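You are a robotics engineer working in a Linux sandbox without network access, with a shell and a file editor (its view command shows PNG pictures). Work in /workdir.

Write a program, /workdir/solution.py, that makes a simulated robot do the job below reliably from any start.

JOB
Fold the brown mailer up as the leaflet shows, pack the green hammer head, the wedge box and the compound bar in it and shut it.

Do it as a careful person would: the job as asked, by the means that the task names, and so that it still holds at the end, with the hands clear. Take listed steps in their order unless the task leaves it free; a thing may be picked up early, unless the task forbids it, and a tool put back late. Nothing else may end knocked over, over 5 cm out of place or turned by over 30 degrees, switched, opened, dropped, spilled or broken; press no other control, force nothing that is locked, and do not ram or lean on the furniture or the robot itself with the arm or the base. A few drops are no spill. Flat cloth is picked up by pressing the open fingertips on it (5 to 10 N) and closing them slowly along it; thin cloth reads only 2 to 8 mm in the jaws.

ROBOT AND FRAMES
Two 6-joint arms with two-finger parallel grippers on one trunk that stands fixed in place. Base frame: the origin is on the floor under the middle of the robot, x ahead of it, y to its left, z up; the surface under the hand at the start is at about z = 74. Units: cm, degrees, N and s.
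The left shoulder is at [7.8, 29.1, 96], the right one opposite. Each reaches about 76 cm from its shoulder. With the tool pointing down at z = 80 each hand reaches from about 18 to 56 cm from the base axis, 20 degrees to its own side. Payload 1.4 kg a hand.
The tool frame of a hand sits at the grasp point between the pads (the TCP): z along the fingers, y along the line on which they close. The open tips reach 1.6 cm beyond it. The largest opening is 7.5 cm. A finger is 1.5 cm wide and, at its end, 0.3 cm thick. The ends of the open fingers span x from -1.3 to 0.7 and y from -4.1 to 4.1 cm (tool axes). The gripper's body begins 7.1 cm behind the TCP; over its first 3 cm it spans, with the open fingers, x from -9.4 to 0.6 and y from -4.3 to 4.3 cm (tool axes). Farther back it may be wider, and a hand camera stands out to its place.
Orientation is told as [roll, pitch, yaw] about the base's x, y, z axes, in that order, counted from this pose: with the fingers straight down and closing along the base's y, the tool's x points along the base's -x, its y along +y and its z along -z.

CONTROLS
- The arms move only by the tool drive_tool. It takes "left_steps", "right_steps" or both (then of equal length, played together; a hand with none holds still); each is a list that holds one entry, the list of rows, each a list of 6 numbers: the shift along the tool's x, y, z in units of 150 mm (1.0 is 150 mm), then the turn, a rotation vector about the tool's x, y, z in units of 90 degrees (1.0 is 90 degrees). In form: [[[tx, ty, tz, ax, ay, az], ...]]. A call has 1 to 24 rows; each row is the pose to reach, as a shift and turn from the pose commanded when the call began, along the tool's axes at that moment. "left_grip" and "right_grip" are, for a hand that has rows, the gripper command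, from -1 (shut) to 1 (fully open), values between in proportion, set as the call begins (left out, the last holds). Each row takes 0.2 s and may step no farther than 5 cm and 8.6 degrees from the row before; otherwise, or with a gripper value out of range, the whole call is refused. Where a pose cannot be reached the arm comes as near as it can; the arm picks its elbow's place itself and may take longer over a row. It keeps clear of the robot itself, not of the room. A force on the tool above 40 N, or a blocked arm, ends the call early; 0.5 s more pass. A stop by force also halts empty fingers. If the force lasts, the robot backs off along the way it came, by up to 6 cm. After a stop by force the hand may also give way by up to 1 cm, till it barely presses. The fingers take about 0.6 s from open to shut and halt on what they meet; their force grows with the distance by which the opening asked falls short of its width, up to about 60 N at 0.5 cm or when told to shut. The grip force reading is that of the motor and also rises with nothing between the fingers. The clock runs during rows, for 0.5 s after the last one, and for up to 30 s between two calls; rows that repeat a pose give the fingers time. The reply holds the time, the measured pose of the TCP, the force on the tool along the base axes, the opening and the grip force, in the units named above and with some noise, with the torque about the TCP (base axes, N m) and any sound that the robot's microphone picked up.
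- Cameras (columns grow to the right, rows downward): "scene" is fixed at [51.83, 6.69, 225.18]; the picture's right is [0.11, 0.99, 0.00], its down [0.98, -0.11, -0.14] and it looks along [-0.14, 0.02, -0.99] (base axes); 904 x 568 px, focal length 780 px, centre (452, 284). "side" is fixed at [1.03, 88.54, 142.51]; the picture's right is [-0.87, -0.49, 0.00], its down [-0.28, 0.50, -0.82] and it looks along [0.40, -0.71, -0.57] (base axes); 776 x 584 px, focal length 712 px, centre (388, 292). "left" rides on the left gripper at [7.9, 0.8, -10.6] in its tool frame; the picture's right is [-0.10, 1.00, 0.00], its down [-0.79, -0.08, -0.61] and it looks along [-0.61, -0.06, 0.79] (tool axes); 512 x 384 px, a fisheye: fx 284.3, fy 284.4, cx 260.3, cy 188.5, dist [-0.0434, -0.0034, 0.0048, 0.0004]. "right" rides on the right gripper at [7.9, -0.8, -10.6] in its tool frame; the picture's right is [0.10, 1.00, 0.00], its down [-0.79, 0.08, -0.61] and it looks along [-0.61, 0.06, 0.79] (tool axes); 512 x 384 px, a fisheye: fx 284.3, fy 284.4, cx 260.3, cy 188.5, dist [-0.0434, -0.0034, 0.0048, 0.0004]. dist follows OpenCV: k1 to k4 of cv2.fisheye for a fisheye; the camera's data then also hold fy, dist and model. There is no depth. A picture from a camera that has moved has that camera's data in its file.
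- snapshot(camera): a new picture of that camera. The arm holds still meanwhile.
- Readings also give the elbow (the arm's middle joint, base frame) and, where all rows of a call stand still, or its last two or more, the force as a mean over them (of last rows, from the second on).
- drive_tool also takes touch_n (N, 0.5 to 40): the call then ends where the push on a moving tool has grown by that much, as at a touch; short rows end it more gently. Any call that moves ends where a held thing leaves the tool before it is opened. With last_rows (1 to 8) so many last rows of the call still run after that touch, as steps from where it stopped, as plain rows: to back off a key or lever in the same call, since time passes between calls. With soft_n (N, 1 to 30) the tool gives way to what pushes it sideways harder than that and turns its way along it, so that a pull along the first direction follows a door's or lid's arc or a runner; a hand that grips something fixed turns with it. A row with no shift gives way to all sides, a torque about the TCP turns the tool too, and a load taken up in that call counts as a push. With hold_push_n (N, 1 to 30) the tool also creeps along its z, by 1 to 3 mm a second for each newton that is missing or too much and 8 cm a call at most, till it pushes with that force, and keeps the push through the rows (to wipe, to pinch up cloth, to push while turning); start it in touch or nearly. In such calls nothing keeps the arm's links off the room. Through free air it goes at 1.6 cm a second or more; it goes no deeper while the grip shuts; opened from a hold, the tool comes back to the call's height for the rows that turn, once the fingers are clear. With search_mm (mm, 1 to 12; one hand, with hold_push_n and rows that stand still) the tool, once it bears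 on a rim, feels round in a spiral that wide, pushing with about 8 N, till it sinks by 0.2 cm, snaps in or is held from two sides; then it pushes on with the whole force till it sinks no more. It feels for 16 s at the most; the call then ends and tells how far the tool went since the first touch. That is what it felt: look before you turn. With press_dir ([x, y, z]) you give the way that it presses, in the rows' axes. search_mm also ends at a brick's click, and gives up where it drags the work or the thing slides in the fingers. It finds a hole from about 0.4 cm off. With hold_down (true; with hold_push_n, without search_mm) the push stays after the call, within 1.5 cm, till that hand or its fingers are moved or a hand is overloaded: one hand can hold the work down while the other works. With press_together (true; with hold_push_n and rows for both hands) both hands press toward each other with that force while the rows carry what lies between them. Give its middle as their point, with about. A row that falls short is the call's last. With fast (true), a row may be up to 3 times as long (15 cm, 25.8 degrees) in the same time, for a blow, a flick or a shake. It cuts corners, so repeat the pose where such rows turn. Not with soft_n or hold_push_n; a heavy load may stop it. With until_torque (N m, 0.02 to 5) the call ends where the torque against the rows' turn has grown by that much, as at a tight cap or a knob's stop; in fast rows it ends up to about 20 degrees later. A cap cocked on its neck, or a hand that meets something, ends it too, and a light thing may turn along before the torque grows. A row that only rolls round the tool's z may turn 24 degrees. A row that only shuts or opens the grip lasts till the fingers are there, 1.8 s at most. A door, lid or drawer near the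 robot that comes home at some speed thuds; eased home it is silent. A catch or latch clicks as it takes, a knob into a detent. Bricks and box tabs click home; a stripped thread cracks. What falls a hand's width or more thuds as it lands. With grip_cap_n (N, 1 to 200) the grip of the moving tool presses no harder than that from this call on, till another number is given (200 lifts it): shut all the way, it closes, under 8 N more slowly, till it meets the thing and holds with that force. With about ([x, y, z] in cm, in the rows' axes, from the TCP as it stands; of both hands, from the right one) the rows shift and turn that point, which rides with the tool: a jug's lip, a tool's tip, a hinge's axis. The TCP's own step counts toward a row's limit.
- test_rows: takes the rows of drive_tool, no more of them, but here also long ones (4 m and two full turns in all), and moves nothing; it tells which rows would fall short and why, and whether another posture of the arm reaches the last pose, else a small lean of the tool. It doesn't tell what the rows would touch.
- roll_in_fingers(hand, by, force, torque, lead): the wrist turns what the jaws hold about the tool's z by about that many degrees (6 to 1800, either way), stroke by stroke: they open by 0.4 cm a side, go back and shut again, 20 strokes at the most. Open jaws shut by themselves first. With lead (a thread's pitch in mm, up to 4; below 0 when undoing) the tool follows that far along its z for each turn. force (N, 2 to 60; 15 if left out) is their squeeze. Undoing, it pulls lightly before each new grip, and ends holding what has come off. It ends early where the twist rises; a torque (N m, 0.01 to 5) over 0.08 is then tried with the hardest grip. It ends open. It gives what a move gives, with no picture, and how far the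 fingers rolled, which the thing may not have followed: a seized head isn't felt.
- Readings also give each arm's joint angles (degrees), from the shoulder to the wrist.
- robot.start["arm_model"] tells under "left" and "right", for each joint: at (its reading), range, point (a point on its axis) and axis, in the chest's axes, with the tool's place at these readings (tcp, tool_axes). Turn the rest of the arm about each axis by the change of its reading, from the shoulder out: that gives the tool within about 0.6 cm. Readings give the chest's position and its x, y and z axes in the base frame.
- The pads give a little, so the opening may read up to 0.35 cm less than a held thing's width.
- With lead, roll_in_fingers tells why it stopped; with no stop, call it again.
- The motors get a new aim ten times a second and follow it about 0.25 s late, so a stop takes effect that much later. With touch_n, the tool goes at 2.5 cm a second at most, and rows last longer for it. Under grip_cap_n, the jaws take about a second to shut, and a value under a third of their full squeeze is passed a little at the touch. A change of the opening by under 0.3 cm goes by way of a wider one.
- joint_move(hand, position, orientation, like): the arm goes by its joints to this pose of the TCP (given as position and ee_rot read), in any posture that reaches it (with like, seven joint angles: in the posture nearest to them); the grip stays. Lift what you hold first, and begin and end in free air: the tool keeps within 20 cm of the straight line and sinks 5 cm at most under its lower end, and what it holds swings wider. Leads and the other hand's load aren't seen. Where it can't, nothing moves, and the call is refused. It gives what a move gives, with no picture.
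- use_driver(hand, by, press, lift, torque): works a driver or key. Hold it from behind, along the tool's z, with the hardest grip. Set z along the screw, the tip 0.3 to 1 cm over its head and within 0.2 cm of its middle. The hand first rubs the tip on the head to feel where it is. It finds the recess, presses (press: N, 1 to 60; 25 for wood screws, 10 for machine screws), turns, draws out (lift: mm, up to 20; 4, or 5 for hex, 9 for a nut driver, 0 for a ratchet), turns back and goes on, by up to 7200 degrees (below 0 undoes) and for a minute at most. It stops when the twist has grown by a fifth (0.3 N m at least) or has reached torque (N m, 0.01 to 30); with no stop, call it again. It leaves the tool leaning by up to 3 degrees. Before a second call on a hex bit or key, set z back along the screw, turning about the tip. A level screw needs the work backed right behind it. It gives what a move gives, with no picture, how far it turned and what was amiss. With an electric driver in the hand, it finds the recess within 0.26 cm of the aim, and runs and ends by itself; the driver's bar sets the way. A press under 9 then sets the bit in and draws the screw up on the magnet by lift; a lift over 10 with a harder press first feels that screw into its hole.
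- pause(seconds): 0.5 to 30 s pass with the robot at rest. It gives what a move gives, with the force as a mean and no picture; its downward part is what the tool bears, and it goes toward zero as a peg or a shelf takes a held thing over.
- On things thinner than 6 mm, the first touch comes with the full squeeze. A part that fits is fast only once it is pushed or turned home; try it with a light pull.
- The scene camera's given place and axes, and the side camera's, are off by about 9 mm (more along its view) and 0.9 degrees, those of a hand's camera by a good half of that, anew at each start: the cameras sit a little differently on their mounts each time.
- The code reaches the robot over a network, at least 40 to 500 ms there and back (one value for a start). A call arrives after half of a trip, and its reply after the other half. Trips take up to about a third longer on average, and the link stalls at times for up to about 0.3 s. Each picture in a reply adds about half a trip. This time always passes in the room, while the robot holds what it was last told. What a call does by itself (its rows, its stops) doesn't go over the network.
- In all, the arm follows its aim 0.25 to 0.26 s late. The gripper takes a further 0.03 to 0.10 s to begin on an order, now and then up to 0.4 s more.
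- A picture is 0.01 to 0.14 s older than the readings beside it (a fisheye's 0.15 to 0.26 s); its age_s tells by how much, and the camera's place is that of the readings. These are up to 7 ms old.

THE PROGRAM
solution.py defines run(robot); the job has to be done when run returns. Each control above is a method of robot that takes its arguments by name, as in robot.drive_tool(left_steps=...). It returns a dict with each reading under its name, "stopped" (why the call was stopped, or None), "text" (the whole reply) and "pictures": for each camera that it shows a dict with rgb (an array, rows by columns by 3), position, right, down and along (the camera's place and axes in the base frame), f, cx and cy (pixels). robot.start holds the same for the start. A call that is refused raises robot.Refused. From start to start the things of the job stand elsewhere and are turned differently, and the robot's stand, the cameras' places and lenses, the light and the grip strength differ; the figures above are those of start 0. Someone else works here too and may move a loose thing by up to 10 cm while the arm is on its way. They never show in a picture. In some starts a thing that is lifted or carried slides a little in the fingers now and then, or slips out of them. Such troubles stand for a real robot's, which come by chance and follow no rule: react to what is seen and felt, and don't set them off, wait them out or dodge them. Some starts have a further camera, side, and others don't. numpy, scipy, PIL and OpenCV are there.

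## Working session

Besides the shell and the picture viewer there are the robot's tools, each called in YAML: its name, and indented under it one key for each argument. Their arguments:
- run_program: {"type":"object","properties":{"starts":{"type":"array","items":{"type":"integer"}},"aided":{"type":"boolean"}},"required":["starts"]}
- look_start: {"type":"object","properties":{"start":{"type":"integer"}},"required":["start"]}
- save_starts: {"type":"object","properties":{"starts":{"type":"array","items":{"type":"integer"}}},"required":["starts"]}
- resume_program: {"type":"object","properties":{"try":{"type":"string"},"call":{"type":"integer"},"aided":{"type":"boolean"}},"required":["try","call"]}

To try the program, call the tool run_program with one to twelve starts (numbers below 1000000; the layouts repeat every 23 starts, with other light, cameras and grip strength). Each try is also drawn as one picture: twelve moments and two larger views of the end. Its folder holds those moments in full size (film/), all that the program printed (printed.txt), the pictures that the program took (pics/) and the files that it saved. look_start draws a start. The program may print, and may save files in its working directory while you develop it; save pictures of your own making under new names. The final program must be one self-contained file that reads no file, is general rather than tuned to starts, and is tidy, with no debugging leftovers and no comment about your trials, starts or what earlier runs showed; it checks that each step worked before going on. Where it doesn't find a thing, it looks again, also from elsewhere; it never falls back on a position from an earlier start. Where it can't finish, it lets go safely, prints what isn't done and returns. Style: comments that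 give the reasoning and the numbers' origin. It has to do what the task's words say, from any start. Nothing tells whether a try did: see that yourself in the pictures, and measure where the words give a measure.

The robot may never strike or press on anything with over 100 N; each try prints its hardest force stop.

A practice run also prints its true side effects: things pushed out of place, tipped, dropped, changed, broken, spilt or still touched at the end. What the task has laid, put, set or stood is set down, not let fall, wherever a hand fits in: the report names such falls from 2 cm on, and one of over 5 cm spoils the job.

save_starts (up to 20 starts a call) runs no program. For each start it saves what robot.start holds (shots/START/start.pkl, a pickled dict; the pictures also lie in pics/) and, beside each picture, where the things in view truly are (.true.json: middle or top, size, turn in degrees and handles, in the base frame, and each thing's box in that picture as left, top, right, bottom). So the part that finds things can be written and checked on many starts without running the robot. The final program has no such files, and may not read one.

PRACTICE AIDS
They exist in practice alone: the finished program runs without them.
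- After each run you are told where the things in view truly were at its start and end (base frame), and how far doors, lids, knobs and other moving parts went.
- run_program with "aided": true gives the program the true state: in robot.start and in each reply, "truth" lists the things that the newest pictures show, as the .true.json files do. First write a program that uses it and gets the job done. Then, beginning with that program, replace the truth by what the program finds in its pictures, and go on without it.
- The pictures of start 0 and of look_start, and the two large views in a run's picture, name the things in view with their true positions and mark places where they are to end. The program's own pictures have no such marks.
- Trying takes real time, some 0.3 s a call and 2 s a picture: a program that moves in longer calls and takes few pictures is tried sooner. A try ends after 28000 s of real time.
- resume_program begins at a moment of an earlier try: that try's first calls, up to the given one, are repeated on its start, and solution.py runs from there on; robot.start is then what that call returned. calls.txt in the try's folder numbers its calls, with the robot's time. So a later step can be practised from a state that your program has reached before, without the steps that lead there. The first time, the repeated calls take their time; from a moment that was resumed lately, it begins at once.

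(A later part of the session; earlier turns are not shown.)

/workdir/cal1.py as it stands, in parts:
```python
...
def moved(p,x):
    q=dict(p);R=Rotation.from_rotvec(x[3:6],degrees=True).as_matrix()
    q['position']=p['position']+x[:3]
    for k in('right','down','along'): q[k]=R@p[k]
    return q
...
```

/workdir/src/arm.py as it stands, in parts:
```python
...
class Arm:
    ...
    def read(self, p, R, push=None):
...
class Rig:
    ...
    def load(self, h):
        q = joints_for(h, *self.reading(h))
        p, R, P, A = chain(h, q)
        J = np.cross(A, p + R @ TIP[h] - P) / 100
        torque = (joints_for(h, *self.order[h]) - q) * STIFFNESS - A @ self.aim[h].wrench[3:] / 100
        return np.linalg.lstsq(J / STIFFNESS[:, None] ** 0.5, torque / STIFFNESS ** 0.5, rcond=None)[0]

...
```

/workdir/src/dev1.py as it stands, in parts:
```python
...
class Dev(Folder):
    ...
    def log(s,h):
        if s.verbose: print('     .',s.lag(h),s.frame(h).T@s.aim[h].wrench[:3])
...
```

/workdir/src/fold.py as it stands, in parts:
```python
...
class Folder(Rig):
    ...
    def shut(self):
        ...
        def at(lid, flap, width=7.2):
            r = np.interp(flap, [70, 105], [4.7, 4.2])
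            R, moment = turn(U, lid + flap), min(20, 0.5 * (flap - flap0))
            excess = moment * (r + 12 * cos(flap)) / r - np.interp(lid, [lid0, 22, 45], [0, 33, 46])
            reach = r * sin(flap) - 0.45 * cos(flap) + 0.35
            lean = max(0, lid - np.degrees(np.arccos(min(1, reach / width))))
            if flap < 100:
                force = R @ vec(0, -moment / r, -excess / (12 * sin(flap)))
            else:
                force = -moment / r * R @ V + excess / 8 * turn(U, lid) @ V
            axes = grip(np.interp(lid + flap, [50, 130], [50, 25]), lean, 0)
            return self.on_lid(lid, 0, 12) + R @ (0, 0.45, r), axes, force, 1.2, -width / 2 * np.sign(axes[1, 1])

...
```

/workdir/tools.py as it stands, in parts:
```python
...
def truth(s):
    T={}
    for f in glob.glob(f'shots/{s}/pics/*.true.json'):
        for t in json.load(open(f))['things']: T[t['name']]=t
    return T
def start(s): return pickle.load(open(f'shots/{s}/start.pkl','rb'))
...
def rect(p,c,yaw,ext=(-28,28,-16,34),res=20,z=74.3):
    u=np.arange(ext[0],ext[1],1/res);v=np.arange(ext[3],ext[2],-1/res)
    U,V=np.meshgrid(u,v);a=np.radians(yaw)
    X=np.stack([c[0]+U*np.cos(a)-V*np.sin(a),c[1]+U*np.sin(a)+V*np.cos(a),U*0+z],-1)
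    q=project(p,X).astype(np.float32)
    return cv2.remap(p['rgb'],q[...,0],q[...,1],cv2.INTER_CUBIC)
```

```bash
cd /workdir; sed -i 's/min(20, 0.5 \* (flap - flap0))/min(21.5, 0.52 * (flap - flap0))/; s/\[0, 33, 46\]/[0, 32, 42]/' src/fold.py; cat tools.py cal1.py cal4.py; grep -n "def drag" -A42 old/e_lib.py
```

```text
import json,pickle,glob,numpy as np,cv2
np.set_printoptions(precision=2,suppress=True,linewidth=200)
def truth(s):
    T={}
    for f in glob.glob(f'shots/{s}/pics/*.true.json'):
        for t in json.load(open(f))['things']: T[t['name']]=t
    return T
def start(s): return pickle.load(open(f'shots/{s}/start.pkl','rb'))
def project(p,X):
    d=np.asarray(X,float)-np.asarray(p['position'])
    x=d@np.asarray(p['right']);y=d@np.asarray(p['down']);z=d@np.asarray(p['along'])
    if p.get('model')=='fisheye':
        r=np.hypot(x,y)+1e-9;th=np.arctan2(r,z);k=p['dist']
        td=th*(1+k[0]*th**2+k[1]*th**4+k[2]*th**6+k[3]*th**8)
        return np.stack([p['cx']+p['f']*td*x/r,p['cy']+p['fy']*td*y/r],-1)
    return np.stack([p['cx']+p['f']*x/z,p['cy']+p['f']*y/z],-1)
def rect(p,c,yaw,ext=(-28,28,-16,34),res=20,z=74.3):
    u=np.arange(ext[0],ext[1],1/res);v=np.arange(ext[3],ext[2],-1/res)
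    U,V=np.meshgrid(u,v);a=np.radians(yaw)
    X=np.stack([c[0]+U*np.cos(a)-V*np.sin(a),c[1]+U*np.sin(a)+V*np.cos(a),U*0+z],-1)
    q=project(p,X).astype(np.float32)
    return cv2.remap(p['rgb'],q[...,0],q[...,1],cv2.INTER_CUBIC)
exec(open('src/kin.py').read())
from tools import *
from scipy.optimize import least_squares
from scipy.ndimage import map_coordinates
import sys
half=[(1.1,-12.85),(10,-12.85),None,(10.2,-12.6),(13.4,-12.45),(15.75,-11),(15.75,-6.9),None,(17.3,-5.87),(24.3,-5.6),(24.3,-4.5),None,(24.3,-2),(24.3,2),None,(24.3,4.5),(24.3,5.6),(17.3,5.87),None,(15.75,6.9),(15.75,11),(13.4,12.45),(11.5,12.55),None,(11.4,13.95),(13.1,15.5),(15,18.3),(15,22.2),(9.4,24.1),None,(8.75,25.2),(8.7,29),None,(6.7,31),(0,31)]
P=[];N=[];ID=[]
for k,(a,b) in enumerate(zip(half,half[1:])):
    if a is None or b is None: continue
    a=np.array(a);b=np.array(b);L=np.linalg.norm(b-a);d=(b-a)/L
    for t in np.arange(0.4,L-0.3,0.5):
        for s in(1,-1):
            p=a+d*t;P.append([s*p[0],p[1],0]);N.append([s*d[1],-d[0],0]);ID.append(k)
P=np.array(P);N=np.array(N);ID=np.array(ID)
def moved(p,x):
    q=dict(p);R=Rotation.from_rotvec(x[3:6],degrees=True).as_matrix()
    q['position']=p['position']+x[:3]
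    for k in('right','down','along'): q[k]=R@p[k]
    return q
def measure(p,X,Nw,W):
    im=p['rgb'].astype(np.float32);F=im[...,0]-im[...,2];G=im.sum(2)
    a=project(p,X);T=np.cross(Nw,[0,0,1]);t=project(p,X+.1*T)-a;t/=np.linalg.norm(t,axis=1)[:,None]
    n=np.stack([t[:,1],-t[:,0]],1);sc=((project(p,X+.1*Nw)-a)*n).sum(1)*10;n*=np.sign(sc)[:,None]
    s=np.arange(-W-4,W+4.1,.5);q=a[:,None]+s[None,:,None]*n[:,None]
    f=map_coordinates(F,[q[...,1],q[...,0]],order=1);g=map_coordinates(G,[q[...,1],q[...,0]],order=1)
    d=f[:,6:-10]-f[:,10:-6];i=d.argmax(1);r=np.arange(len(a))
    fi,fo=f[r,i+1],f[r,i+15];gi,go=g[r,i+1],g[r,i+15]
    ok=(fi/(gi+1)>.1)&(fo/(go+1)<.03)&(go>.4*gi)&(i>0)&(i<d.shape[1]-1)
    seg=np.stack([f[r,i+k] for k in range(2,15)],1)
    off=(np.clip((seg-fo[:,None])/(fi-fo+1e-6)[:,None],-.1,1.1).sum(1)-6.5)*.5
    return ok,a+(s[i+8]+off)[:,None]*n,n,abs(sc)
def fit(p,X,Nw):
    x=np.zeros(6)
    for W in (35,20,10,5,4):
        ok,m,n,sc=measure(moved(p,x),X,Nw,W)
        fn=lambda x:np.r_[((project(moved(p,x),X[ok])-m[ok])*n[ok]).sum(1),x[:3]*W/15,x[3:]*W/60]
        x=least_squares(fn,x,loss='cauchy',f_scale=W/8).x
    return x,ok,m,n,fn(x)[:-6],sc
if __name__=='__main__':
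  out={};E=[]
  for run in sorted(glob.glob('runs/004_*')):
    D=pickle.load(open(run+'/cal.pkl','rb'));o=[]
    T={t['name']:t for t in D[0][3]['truth']};c=np.array(T['brown mailer']['centre'])
    v=np.array(T['brown mailer right inner wall']['handles'][0])-T['brown mailer left inner wall']['handles'][0];yaw=np.degrees(np.arctan2(v[1],v[0]))
    Rb=turn([0,0,1],yaw);X=P@Rb.T+[c[0],c[1],74.3];Nw=N@Rb.T
    for tag,h,r,s in D:
        if tag!='cal':continue
        p=s['pictures'][h];x,ok,m,n,res,sc=fit(p,X,Nw)
        q=np.delete(r[h+'_joint angles'],2)
        if '6' in run: print(h,q,x,ok.sum(),round(np.median(abs(res)),2))
        E+=list(zip(ID[ok],-res/sc[ok]))
        pp={k:v for k,v in p.items() if k!='rgb'}
        o.append(dict(h=h,q=q,p=pp,x=x,X=X[ok],m=m[ok],n=n[ok],res=np.median(abs(res)),r=r,id=ID[ok],N=Nw[ok]))
    out[run]=o
  E=np.array(E)
  for k in np.unique(ID): print(half[k],half[k+1],round(np.median(E[E[:,0]==k,1]),3))
  pickle.dump(out,open('cal1.pkl','wb'))
exec(open('cal3.py').read().split("for use,show")[0])
use='off mount bt br sag lash dir';ims=[];Z={}
for run,o in out.items():
    DD=pickle.load(open(run+'/cal.pkl','rb'))
    for h in SIGN:
        D=[d for d in o if d['h']==h]
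        for a,b in zip([D[0]]+D,D): b['dq']=np.sign(b['q']-a['q'])
        D=[d for d in D if len(d['X'])>110 and d['res']<.2]
        FY=[feats(h,d) for d in D]
        A=np.array([np.hstack([F[u] for u in use.split()])*W[:,None] for F,y in FY]);Y=np.array([y*W for F,y in FY])
        w=np.ones(len(D))
        for it in range(10):
            a=(A*w[:,None,None]).reshape(-1,A.shape[2]);H=a.T@a+np.eye(a.shape[1]);z=np.linalg.solve(H,a.T@(Y*w[:,None]).ravel())
            r=Y-A@z;w=1/np.sqrt(1+(r**2).sum(1)/12)
        print(run[-7:],h[0],np.sqrt(((r/W)[w>.5]**2).mean(0)),'off',z[:6]*2,'mount',z[6:12]/2,'base',z[12:17],'\n     sag',z[17:21]*[.2,.2,1,1],'lash',z[21:27]*.3,'dir',z[27:]*.3)
        Z[run,h]=z
        L=mount[h];C=Rotation.from_rotvec(z[9:12]*.5*k).as_matrix()@L[3:].reshape(3,3)
        p=dict(D[0]['p']);p.update(position=L[:3]+z[6:9]*.5,right=C[:,0],down=C[:,1],along=C[:,2])
        I=[s['pictures'][h]['rgb'] for t,hh,r,s in DD if t=='cal' and hh==h]
        im=np.mean(I[:16],0);im=(255*(im/255)**.6).astype(np.uint8)
        im=cv2.resize(im[120:230,150:380],None,fx=4,fy=4,interpolation=cv2.INTER_CUBIC)
        for s in(1,-1):
            for X in([.7,3.75*s,1.6],[.7,4.1*s,1.6],[-.7,3.75*s,1.6],[.7,3.75*s,0],[.7,3.75*s,-1.6]):
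                u=(project(p,X)-[150,120]+.5)*4-.5;cv2.circle(im,tuple(int(round(a)) for a in u),2,(255,0,0),-1)
        ims.append(im)
print(np.sqrt(np.diag(np.linalg.inv(H)))[6:9]*.5)
pickle.dump(Z,open('cal4.pkl','wb'))
cv2.imwrite('v/a.png',np.vstack([np.hstack(ims[i:i+2]) for i in(0,2,4)])[...,::-1])
8:def drag(d,c,yaw):
9-  for stroke in range(6):
10-    dy=(yaw-d.yaw+180)%360-180;dc=A(*c,74)-d.c
11-    if abs(dy)<4 and np.linalg.norm(dc)<1.2: return
12-    f=1/np.ceil(abs(dy)/60+1e-6);T=np.linspace(0,1,int(abs(dy)*f/10)+3)*f
13-    at=lambda p,t:d.c+dc*t+turn(UP,d.yaw+dy*t)@p
14-    Q={h:[(p,[joints_for(h,x+3*UP,natural(h,x)) for x in(at(p,0),at(p,f/2),at(p,f))]) for p in SPOTS if min(at(p,t)[0] for t in T)>28] for h in SIGN}
15-    Q={h:[(p,q) for p,q in Q[h] if all(x is not None for x in q)] for h in SIGN}
16-    sc,pl,pr=max(((min(3.5,min(min(gaps({L:x,Rt:y}).values()) for x,y in zip(a,b)))+np.linalg.norm(p-q)/20,p,q) for p,a in Q[L] for q,b in Q[Rt] if at(p,f/2)[1]>at(q,f/2)[1]+15),key=lambda x:x[0])
17-    P={L:pl,Rt:pr};pose=lambda h,t,z=0,F=0:(at(P[h],t)+z*UP,natural(h,at(P[h],t)),-F*UP)
18-    for h in SIGN: d.jump(h,pose(h,0,5))
19-    d.move({h:[pose(h,0,1),pose(h,0),pose(h,0,0,4)] for h in SIGN},width=0)
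20-    d.say('pressed',L,Rt)
21-    pull=lambda h,t:(*pose(h,t)[:2],5*(.5*unit(at(P[h],t+.01)-at(P[h],t))-UP))
22-    d.move({h:[pull(h,t) for t in T] for h in SIGN},step=1.5);d.say('dragged',L,Rt)
23-    d.move({h:[pose(h,f),pose(h,f,8)] for h in SIGN},step=3);d.look('drag')
24-def press(d,h,p,R,F=15,w=0):
25-    p=A(*p,.3);d.move({h:[d.P(p+UP,R),d.P(p,R),d.P(p,R,-F*UP)]},width=w);return p,R,-F*UP
26-
27-def nip(d,h,H,out,W,xaz,to=35,N=18,cap=10,cap2=10,slack=.9,pitch=0):
28-    out=unit(out);ax=np.cross(out,UP);w=min(7.5,W+slack);R0=lean(0,0,xaz);R0=turn(R0[:,1],pitch)@R0;I=A(*H,.28)-out*.4
29-    def P(a,F=0,s=1,z=0):
30-        M=turn(ax,a-2.2);r=M@out*w/2;f=-F*UP
31-        return d.c+d.B@(I+r+z*UP+off),d.B@M@R0,np.r_[d.B@f,d.B@np.cross(-r*(2*s-1),f)]
32-    off=Z;d.jump(h,P(0,z=6))
33-    for k in range(2):
34-        w=min(7.5,W+slack);off=Z;d.move({h:[P(0,z=.8)]},width=w,grip_cap_n=200)
35-        off=d.B.T@(d.aim(h)[0]-d.tip(h)[0])*[1,1,0]
36-        d.move({h:[P(0),P(0,N,.77)]},step=.5)
37-        d.move({h:[P(0,N,s) for s in(.8,.82,.85,.9)]},width=W-1,grip_cap_n=cap);w=d.last[h+'_gripper_width']
38-        d.move({h:[P(a,N,1.05) for a in(1,2,3,4,6,9)]});print('  nip',w,d.last[h+'_gripper_width'],d.last['clock'])
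39-        if d.last[h+'_gripper_width']>W-.7: break
40-        w=W+slack;d.move({h:[P(7,z=1),P(0,z=1)]},width=min(w,7.5));d.look('miss')
41-    else: d.move({h:[P(0,z=5)]});return
42-    d.move({h:[]},width=W-1,grip_cap_n=cap2,rest=1)
43-    for b in range(12,to+1,6): d.move({h:[P(a,N,1.05) for a in(b-1,b+1,b+3)]});print('   ',b+3,d.last[h+'_gripper_width'],d.last[h+'_grip_force'],end='')
44-    w=min(7.5,W+slack);d.move({h:[P(b,N,1.05),P(b/2,N*.7),P(8,6)]},width=w,grip_cap_n=200);d.move({h:[P(8),P(8,z=5)]},step=3)
45-def finger(p,R,F,y):
46-    r=R[:,1]*y;return A(*p)-r,R,np.r_[F,np.cross(r,F)]
47-def sweep(d,h,name,s,P,a0,series,bias=0,y=0):
48-    F=Z
49-    for to,t in series:
50-        n=int(abs(to-a0)/22)+1 if to>a0 else 1
```

```bash
cd /workdir; cat cal3.py | head -40; python3 - <<'E'
from tools import *
for s in range(23):
    T={t['name']:t for t in truth(s)} if isinstance(truth(s),list) else truth(s)
    p=start(s)['pictures'];c=p['scene']
    print(s,' '.join('%s(%.0f,%.0f,%.0f)'%(n[0],*T[n]['centre'][:2],T[n]['yaw']) for n in('brown mailer','green hammer head','wedge box','compound bar') if n in T),'cam',np.round(c['position']),round(c['f']),c['rgb'].shape[:2],'side' in p)
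E
```

```text
exec(open('cal2.py').read().split("for name,use")[0])
def skew(v): return np.array([[0,-v[2],v[1]],[v[2],0,-v[0]],[-v[1],v[0],0]])
k=np.pi/180
def feats(h,d):
    q=d['q'];p,R,P,A=chain(h,q);c,C=cam(d['p'])
    J=np.r_[np.cross(A,p-P).T*k,A.T]
    g=grav(h,q);F={}
    F['off']=J*2
    F['mount']=np.c_[np.r_[R,np.zeros((3,3))]*.5,np.r_[-skew(p-c)@R*k,R]*.5]
    F['bt']=np.r_[np.eye(3),np.zeros((3,3))]
    F['br']=np.r_[-skew(p-P[0])*k,np.eye(3)][:,:2]
    F['sag']=(J*g)[:,1:5]*[.2,.2,1,1]
    F['lash']=J*np.tanh(g/.03)*.3
    F['dir']=J*d['dq']*.3
    F['scale']=J*(q-Q_HOME)/100
    F['len']=np.r_[np.array([(P[2]-P[1])/26,(P[3]-P[2])/25,(P[4]-P[3])/7.4]).T,np.zeros((3,3))]*.3
    y=np.r_[d['x'][:3]+Rotation.from_rotvec(d['x'][3:]*k).apply(p-c)-(p-c),d['x'][3:]]
    return F,y
W=np.array([1,1,1,.3,.3,.3])/.07
for use,show in [('off mount',0),('off mount bt',1),('off mount br',0),('off mount bt br',0),('off mount bt sag',1),('off mount bt lash dir',1),('off mount bt scale',0),('off mount bt len',0)]:
  print('==',use)
  for run,o in out.items():
    for h in SIGN:
        D=[d for d in o if d['h']==h]
        for a,b in zip([D[0]]+D,D): b['dq']=np.sign(b['q']-a['q'])
        D=[d for d in D if len(d['X'])>110 and d['res']<.2]
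        FY=[feats(h,d) for d in D]
        A=np.array([np.hstack([F[u] for u in use.split()])*W[:,None] for F,y in FY]);Y=np.array([y*W for F,y in FY])
        w=np.ones(len(D))
        for it in range(10):
            a=(A*w[:,None,None]).reshape(-1,A.shape[2]);z=np.linalg.solve(a.T@a+np.eye(a.shape[1]),a.T@(Y*w[:,None]).ravel())
            r=Y-A@z;w=1/np.sqrt(1+(r**2).sum(1)/12)
        print(run[-7:],h[0],(w>.5).sum(),len(D),np.sqrt(((r/W)[w>.5]**2).mean(0)),(z if use=='off mount bt' else z[15:]) if show else '')
0 b(31,13,-129) g(30,43,113) w(34,-13,-58) c(36,-35,-57) cam [ 52.   7. 225.] 780 (568, 904) True
1 b(47,-17,-21) g(33,13,-33) w(32,-35,81) c(40,-49,-13) cam [ 67. -18. 183.] 708 (568, 904) True
2 b(45,27,124) g(39,56,12) w(37,-21,-179) c(56,-10,89) cam [ 54.   6. 187.] 524 (568, 904) True
3 b(33,7,-100) g(24,43,-19) w(28,-24,25) c(46,-16,21) cam [ 58.  18. 225.] 780 (568, 904) True
4 b(26,-7,-104) g(42,21,-36) w(30,-42,130) c(48,-36,-30) cam [ 16.  80. 146.] 705 (568, 904) True
5 b(45,15,-117) g(33,42,31) w(44,-30,119) c(45,-21,-12) cam [ 68.   3. 187.] 600 (568, 904) True
6 b(42,-0,-93) g(31,35,-45) w(41,-38,99) c(51,-18,-165) cam [ 68.  13. 191.] 647 (568, 904) True
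7 b(35,1,-90) g(40,47,-118) w(24,-25,45) c(47,-31,21) cam [ 58.  -8. 187.] 526 (568, 904) True
8 b(43,4,-136) g(56,27,154) w(31,-32,45) c(50,-27,1) cam [ 23.  13. 185.] 703 (568, 904) True
9 b(48,5,4) g(49,46,-5) w(44,-36,147) c(35,-33,22) cam [  2. -12. 220.] 780 (568, 904) True
10 b(45,-4,-86) g(52,30,-176) w(44,-36,-125) c(70,-35,-15) cam [ 60.  11. 183.] 362 (568, 904) True
11 b(40,-3,-60) g(54,45,-176) w(33,-22,-35) c(62,-19,109) cam [ 31.   7. 186.] 545 (568, 904) True
12 b(37,13,79) g(41,41,-73) w(52,-25,179) c(39,-31,20) cam [-11.  30. 216.] 780 (568, 904) True
13 b(39,-7,-86) g(44,27,-168) w(50,-41,160) c(60,-31,-178) cam [ 21.  33. 182.] 623 (568, 904) True
14 b(33,4,-115) g(47,40,157) w(31,-31,-168) c(42,-30,36) cam [  8.  10. 182.] 746 (568, 904) True
15 b(30,10,-63) g(23,37,107) w(48,-21,154) c(34,-19,-40) cam [ 26.  52. 183.] 639 (568, 904) True
16 b(37,-8,-101) g(32,30,26) w(47,-34,126) c(35,-41,-51) cam [ 48. -34. 183.] 583 (568, 904) True
17 b(34,-1,-21) g(47,42,180) w(35,-25,129) c(26,-24,5) cam [ 15.   7. 186.] 653 (568, 904) True
18 b(37,-4,-98) g(38,41,177) w(49,-35,-61) c(31,-35,-4) cam [  8. -25. 179.] 644 (568, 904) True
19 b(42,15,-99) g(51,56,-101) w(46,-28,-73) c(36,-16,-172) cam [ 78.  34. 220.] 750 (568, 904) True
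20 b(45,5,-4) g(30,46,-117) w(40,-21,35) c(46,-30,70) cam [ 54.  11. 193.] 659 (568, 904) True
21 b(47,-12,21) g(53,37,-87) w(38,-48,176) c(46,-30,64) cam [ 25.   3. 186.] 744 (568, 904) True
22 b(33,18,-125) g(47,50,-29) w(27,-20,-135) c(57,-9,-151) cam [ 24. -13. 180.] 513 (568, 904) True
```

```bash
cd /workdir; python3 - <<'E'
from tools import *
o=[]
for s in range(24):
    p=start(s)['pictures']['scene']
    im=rect(p,(0,0),-90,(-75,75,0,95),2).copy();cv2.putText(im,str(s),(3,14),0,.5,(255,255,0),1)
    for y in(30,-30): cv2.circle(im,(150-2*y,190-12),2*52,(255,0,0),1)
    o.append(im)
cv2.imwrite('v/a.png',np.vstack([np.hstack(o[i:i+4]) for i in range(0,24,4)])[...,::-1])
E
```

```text
(no output)
```

View /workdir/v/a.png

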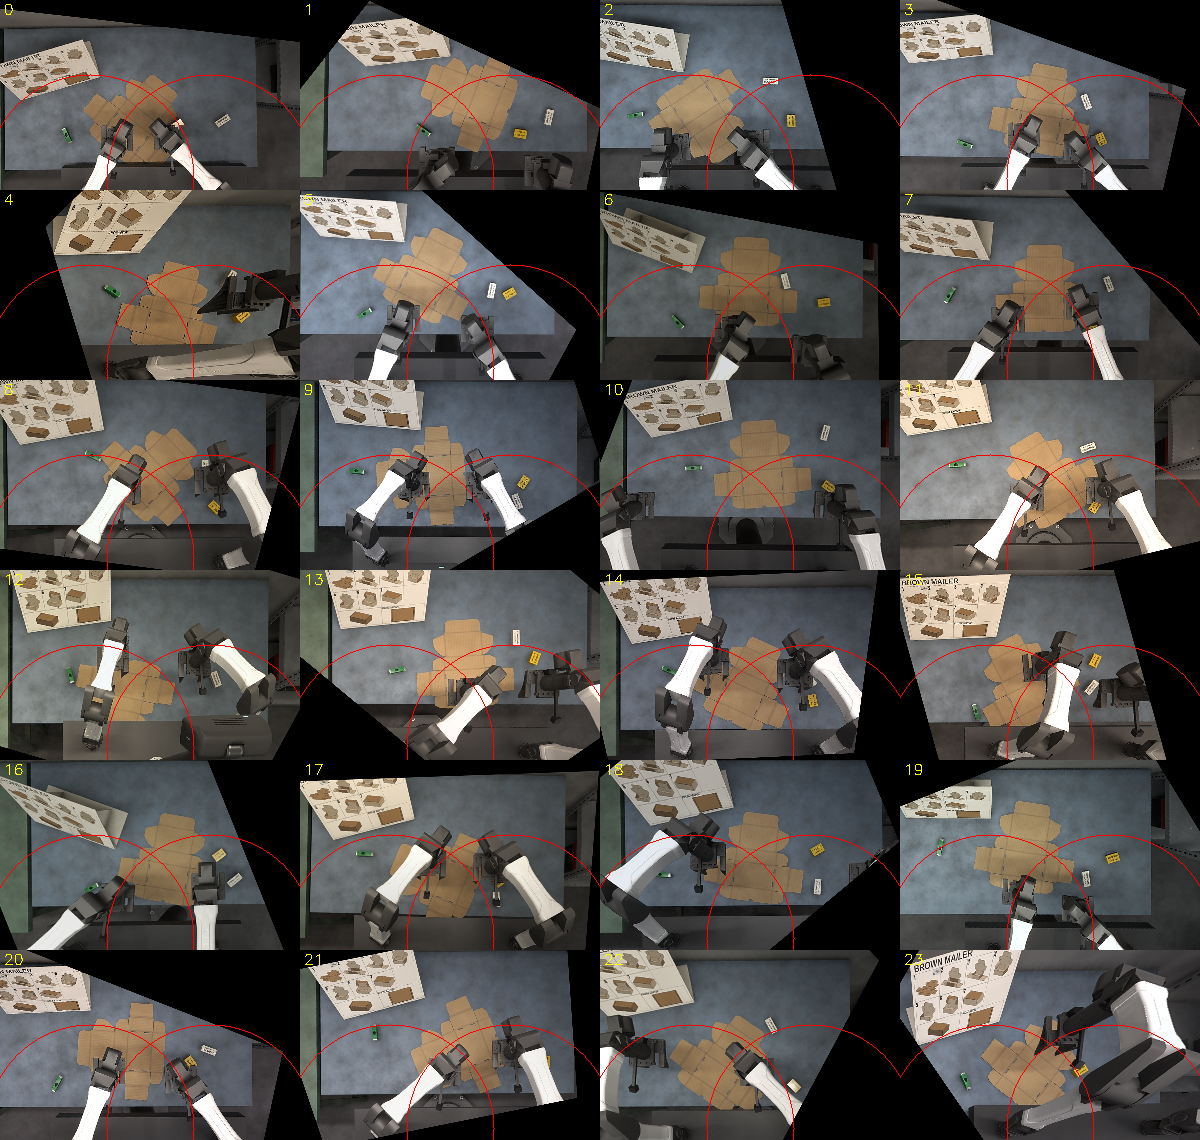

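```bash
cd /workdir; cat > /tmp/a.py <<'E'
from tools import *
def ch(c): c=np.log(np.array(c,float)+4);return np.stack([c[...,0]-c[...,2],c[...,1]-(c[...,0]+c[...,2])/2],-1)
o=[]
for s in range(26):
    T=truth(s);P=start(s)['pictures'];line=''
    for cam in ('scene','side','left','right'):
        if cam not in P: continue
        im=rect(P[cam],(0,0),-90,(-48,50,28,60),2).reshape(-1,3);im=im[im.sum(1)>120];c=ch(im)
        if len(c)<500: line+=' '*34;continue
        t=np.median(c[c[:,0]<.12],0);b=c[:,0]>t[0]+.5
        k=np.median(c[b],0) if b.sum()>100 else np.zeros(2)
        line+=' |%5.2f %5.2f %3d  %4.2f %5.2f %3d  '%(*t,np.median(im[c[:,0]<.12,1]),*k,np.median(im[b,1]) if b.any() else 0)
    if s%2==0:print(s,line)
    for n in('green hammer head','wedge box','compound bar'):
        if n in T and s<16: o.append(rect(P['scene'],T[n]['centre'],T[n]['yaw'],(-8,8,-8,8),6,z=76)[:96,:96])
while len(o)%12:o.append(o[0]*0)
cv2.imwrite('v/a.png',np.vstack([np.hstack(o[i:i+12]) for i in range(0,len(o),12)])[...,::-1])
print([ (k,v) for k,v in P['left'].items() if k!='rgb'])
print([(round(start(s)['left_position'][2]),round(start(s)['right_position'][2])) for s in range(26)],[truth(s)['brown mailer']['centre'][2] for s in range(26)])
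E
python3 /tmp/a.py; grep -n "cal" old/*.py | head -8
```

```text
0  |-0.07  0.00  87  0.57  0.05 110   |-0.11  0.01  92  0.55  0.06 116   |-0.12  0.01  81  0.55  0.06 102   |-0.13  0.01  72  0.54  0.05 101  
2  |-0.19  0.01 105  0.44  0.06 142   |-0.15  0.00  84  0.49  0.06 120   |-0.13  0.01  83  0.53  0.06 121   |-0.11  0.00  88  0.54  0.05 137  
4  | 0.00  0.03  98  0.66  0.07 113   |-0.07  0.03  93  0.58  0.07 108   |-0.03  0.02  87  0.64  0.07 100   |-0.07  0.03  83  0.60  0.08 107  
6  |-0.08  0.03  79  0.58  0.08  94   |-0.04  0.04  92  0.62  0.09 108   |-0.15  0.04  99  0.51  0.08 110   |-0.06  0.03 111  0.59  0.08 140  
8  |-0.07  0.01 113  0.56  0.07 119   |-0.06 -0.01 100  0.58  0.05 118   |-0.02  0.09 111  0.64  0.14 123   |-0.08 -0.00  72  0.58  0.05 110  
10  |-0.13  0.00  97  0.50  0.06 119   |-0.15 -0.00  95  0.50  0.05 129   |-0.20  0.00 120  0.45  0.06 153   |-0.14  0.00  90  0.51  0.06 123  
12  |-0.02  0.03 114  0.61  0.10 129   |-0.05  0.04  95  0.60  0.09 125   |-0.01  0.04  97  0.65  0.10 126   | 0.03  0.02  87  0.69  0.08 123  
14  | 0.00 -0.01 100  0.52  0.04 117   |-0.17 -0.01  92  0.48  0.04 114   |-0.18 -0.00  90  0.48  0.04 112   |-0.15 -0.01  77  0.52  0.04 100  
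16  |-0.15  0.02 103  0.49  0.08 122   |-0.12  0.02 103  0.53  0.07 129   |-0.15  0.01 103  0.51  0.06 117   |-0.17  0.02 107  0.48  0.07 137  
18  |-0.18  0.00  90  0.46  0.05 111   |-0.17  0.01 108  0.49  0.06 131   |-0.11  0.01 105  0.55  0.06 127   |-0.15  0.01 106  0.50  0.06 137  
20  |-0.12 -0.02  99  0.51  0.04 130   |-0.20 -0.01 101  0.45  0.04 122   |-0.18 -0.02 111  0.46  0.04 146   |-0.17 -0.01  85  0.49  0.04 118  
22  |-0.13  0.01  89  0.51  0.06 122   |-0.08  0.01  83  0.57  0.06 115   |-0.17  0.01  79  0.50  0.06 105   | 0.01  0.00  77  0.67  0.05 118  
24  |-0.09  0.01 101  0.42  0.07 121   |-0.19  0.01 116  0.45  0.07 143   |-0.24  0.02 101  0.42  0.07 129   |-0.20  0.02 104  0.45  0.07 147  
[('position', array([ 27.96,  30.58, 105.95])), ('right', array([ 0.1 ,  0.99, -0.01])), ('down', array([ 0.79, -0.07,  0.61])), ('along', array([ 0.61, -0.07, -0.79])), ('f', 284.3), ('cx', 260.3), ('cy', 188.5), ('fy', 284.4), ('dist', array([-0.04, -0.  ,  0.  ,  0.  ])), ('model', 'fisheye'), ('age_s', 0.215)]
[(100, 95), (98, 103), (95, 95), (98, 99), (95, 95), (95, 95), (95, 101), (95, 95), (95, 95), (95, 100), (95, 95), (95, 95), (97, 95), (95, 95), (95, 99), (95, 100), (95, 95), (95, 98), (95, 100), (95, 95), (95, 95), (95, 99), (95, 95), (95, 97), (95, 101), (95, 95)] [74.1, 74.1, 74.1, 74.1, 74.1, 74.1, 74.1, 74.1, 74.1, 74.1, 74.1, 74.1, 74.1, 74.1, 74.1, 74.1, 74.1, 74.1, 74.1, 74.1, 74.1, 74.1, 74.1, 74.1, 74.1, 74.1]
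old/self2.py:41:        if not it: z=least_squares(res,z,loss='soft_l1',f_scale=.7,max_nfev=25).x
```

View /workdir/v/a.png

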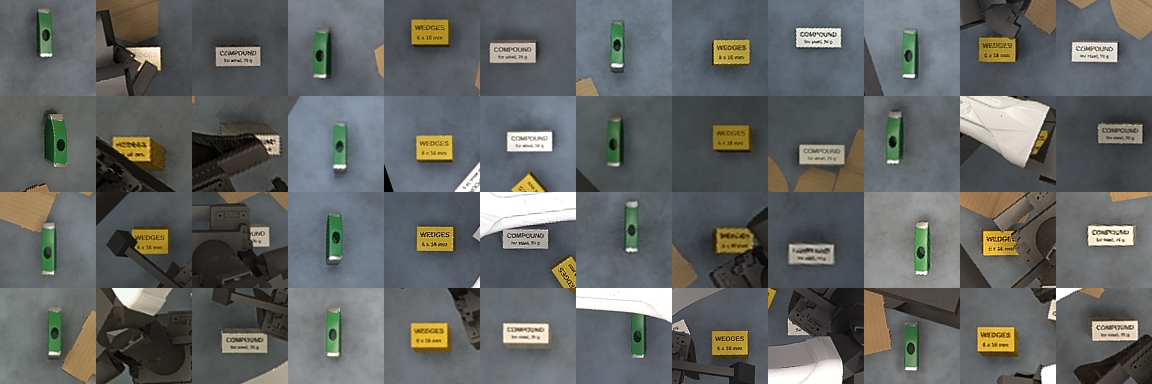

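```bash
cd /workdir; head -8 old/e_lib.py | cut -c1-220; python3 - <<'E'
from tools import *
exec(open('cal1.py').read().split("if __name__")[0])
out=pickle.load(open('cal1.pkl','rb'));run='runs/004_start18'
D=pickle.load(open(run+'/cal.pkl','rb'))
T={t['name']:t for t in D[0][3]['truth']};c=np.array(T['brown mailer']['centre'])
v=np.array(T['brown mailer right inner wall']['handles'][0])-T['brown mailer left inner wall']['handles'][0];yaw=np.degrees(np.arctan2(v[1],v[0]))
I=[]
for (tag,h,r,s),d in zip([x for x in D if x[0]=='cal'],out[run]):
    if len(d['X'])>110 and d['res']<.2:
        im=rect(moved(s['pictures'][h],d['x']),c,yaw,(-26,26,-14,32),24).astype(float);I+=[im[:,624:],im[:,624:0:-1]]
I=np.array(I);I[I.sum(3)<200]=np.nan
im=np.nan_to_num(np.nanmedian(I,0)).astype(np.uint8).copy()
for u in range(0,26,2): cv2.line(im,(u*24,0),(u*24,8),(255,255,0));cv2.putText(im,str(u),(u*24,20),0,.35,(255,255,0))
for v in range(-14,32,2): cv2.line(im,(0,(32-v)*24),(8,(32-v)*24),(255,255,0));cv2.putText(im,str(v),(10,(32-v)*24+4),0,.35,(255,255,0))
cv2.imwrite('v/a.png',im[...,::-1])
E
```

```text
A=lambda *a:np.array(a,float)
Z=np.zeros(3);L,Rt='left','right'
def park(d,h): d.jump(h,(A(28,36*SIGN[h],96),DOWN))
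def natural(h,p):
    r=p[:2]-[6,30*SIGN[h]];az=np.degrees(np.arctan2(r[1],r[0]))
    return lean(az,np.clip((np.linalg.norm(r)-40)*1.6,0,45),az+180)
SPOTS=[A(s*u,v,.3) for s in(1,-1) for u,v in((21,0),(14,0),(12.5,9.5),(12.5,-9.5),(3,-10),(5,0),(3,12),(3,20),(11,20),(4,27))]
def drag(d,c,yaw):bash:  7877 Killed                     python3 - <<'E'
from tools import *
exec(open('cal1.py').read().split("if __name__")[0])
out=pickle.load(open('cal1.pkl','rb'));run='runs/004_start18'
D=pickle.load(open(run+'/cal.pkl','rb'))
T={t['name']:t for t in D[0][3]['truth']};c=np.array(T['brown mailer']['centre'])
v=np.array(T['brown mailer right inner wall']['handles'][0])-T['brown mailer left inner wall']['handles'][0];yaw=np.degrees(np.arctan2(v[1],v[0]))
I=[]
for (tag,h,r,s),d in zip([x for x in D if x[0]=='cal'],out[run]):
    if len(d['X'])>110 and d['res']<.2:
        im=rect(moved(s['pictures'][h],d['x']),c,yaw,(-26,26,-14,32),24).astype(float);I+=[im[:,624:],im[:,624:0:-1]]
I=np.array(I);I[I.sum(3)<200]=np.nan
im=np.nan_to_num(np.nanmedian(I,0)).astype(np.uint8).copy()
for u in range(0,26,2): cv2.line(im,(u*24,0),(u*24,8),(255,255,0));cv2.putText(im,str(u),(u*24,20),0,.35,(255,255,0))
for v in range(-14,32,2): cv2.line(im,(0,(32-v)*24),(8,(32-v)*24),(255,255,0));cv2.putText(im,str(v),(10,(32-v)*24+4),0,.35,(255,255,0))
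cv2.imwrite('v/a.png',im[...,::-1])
E
```

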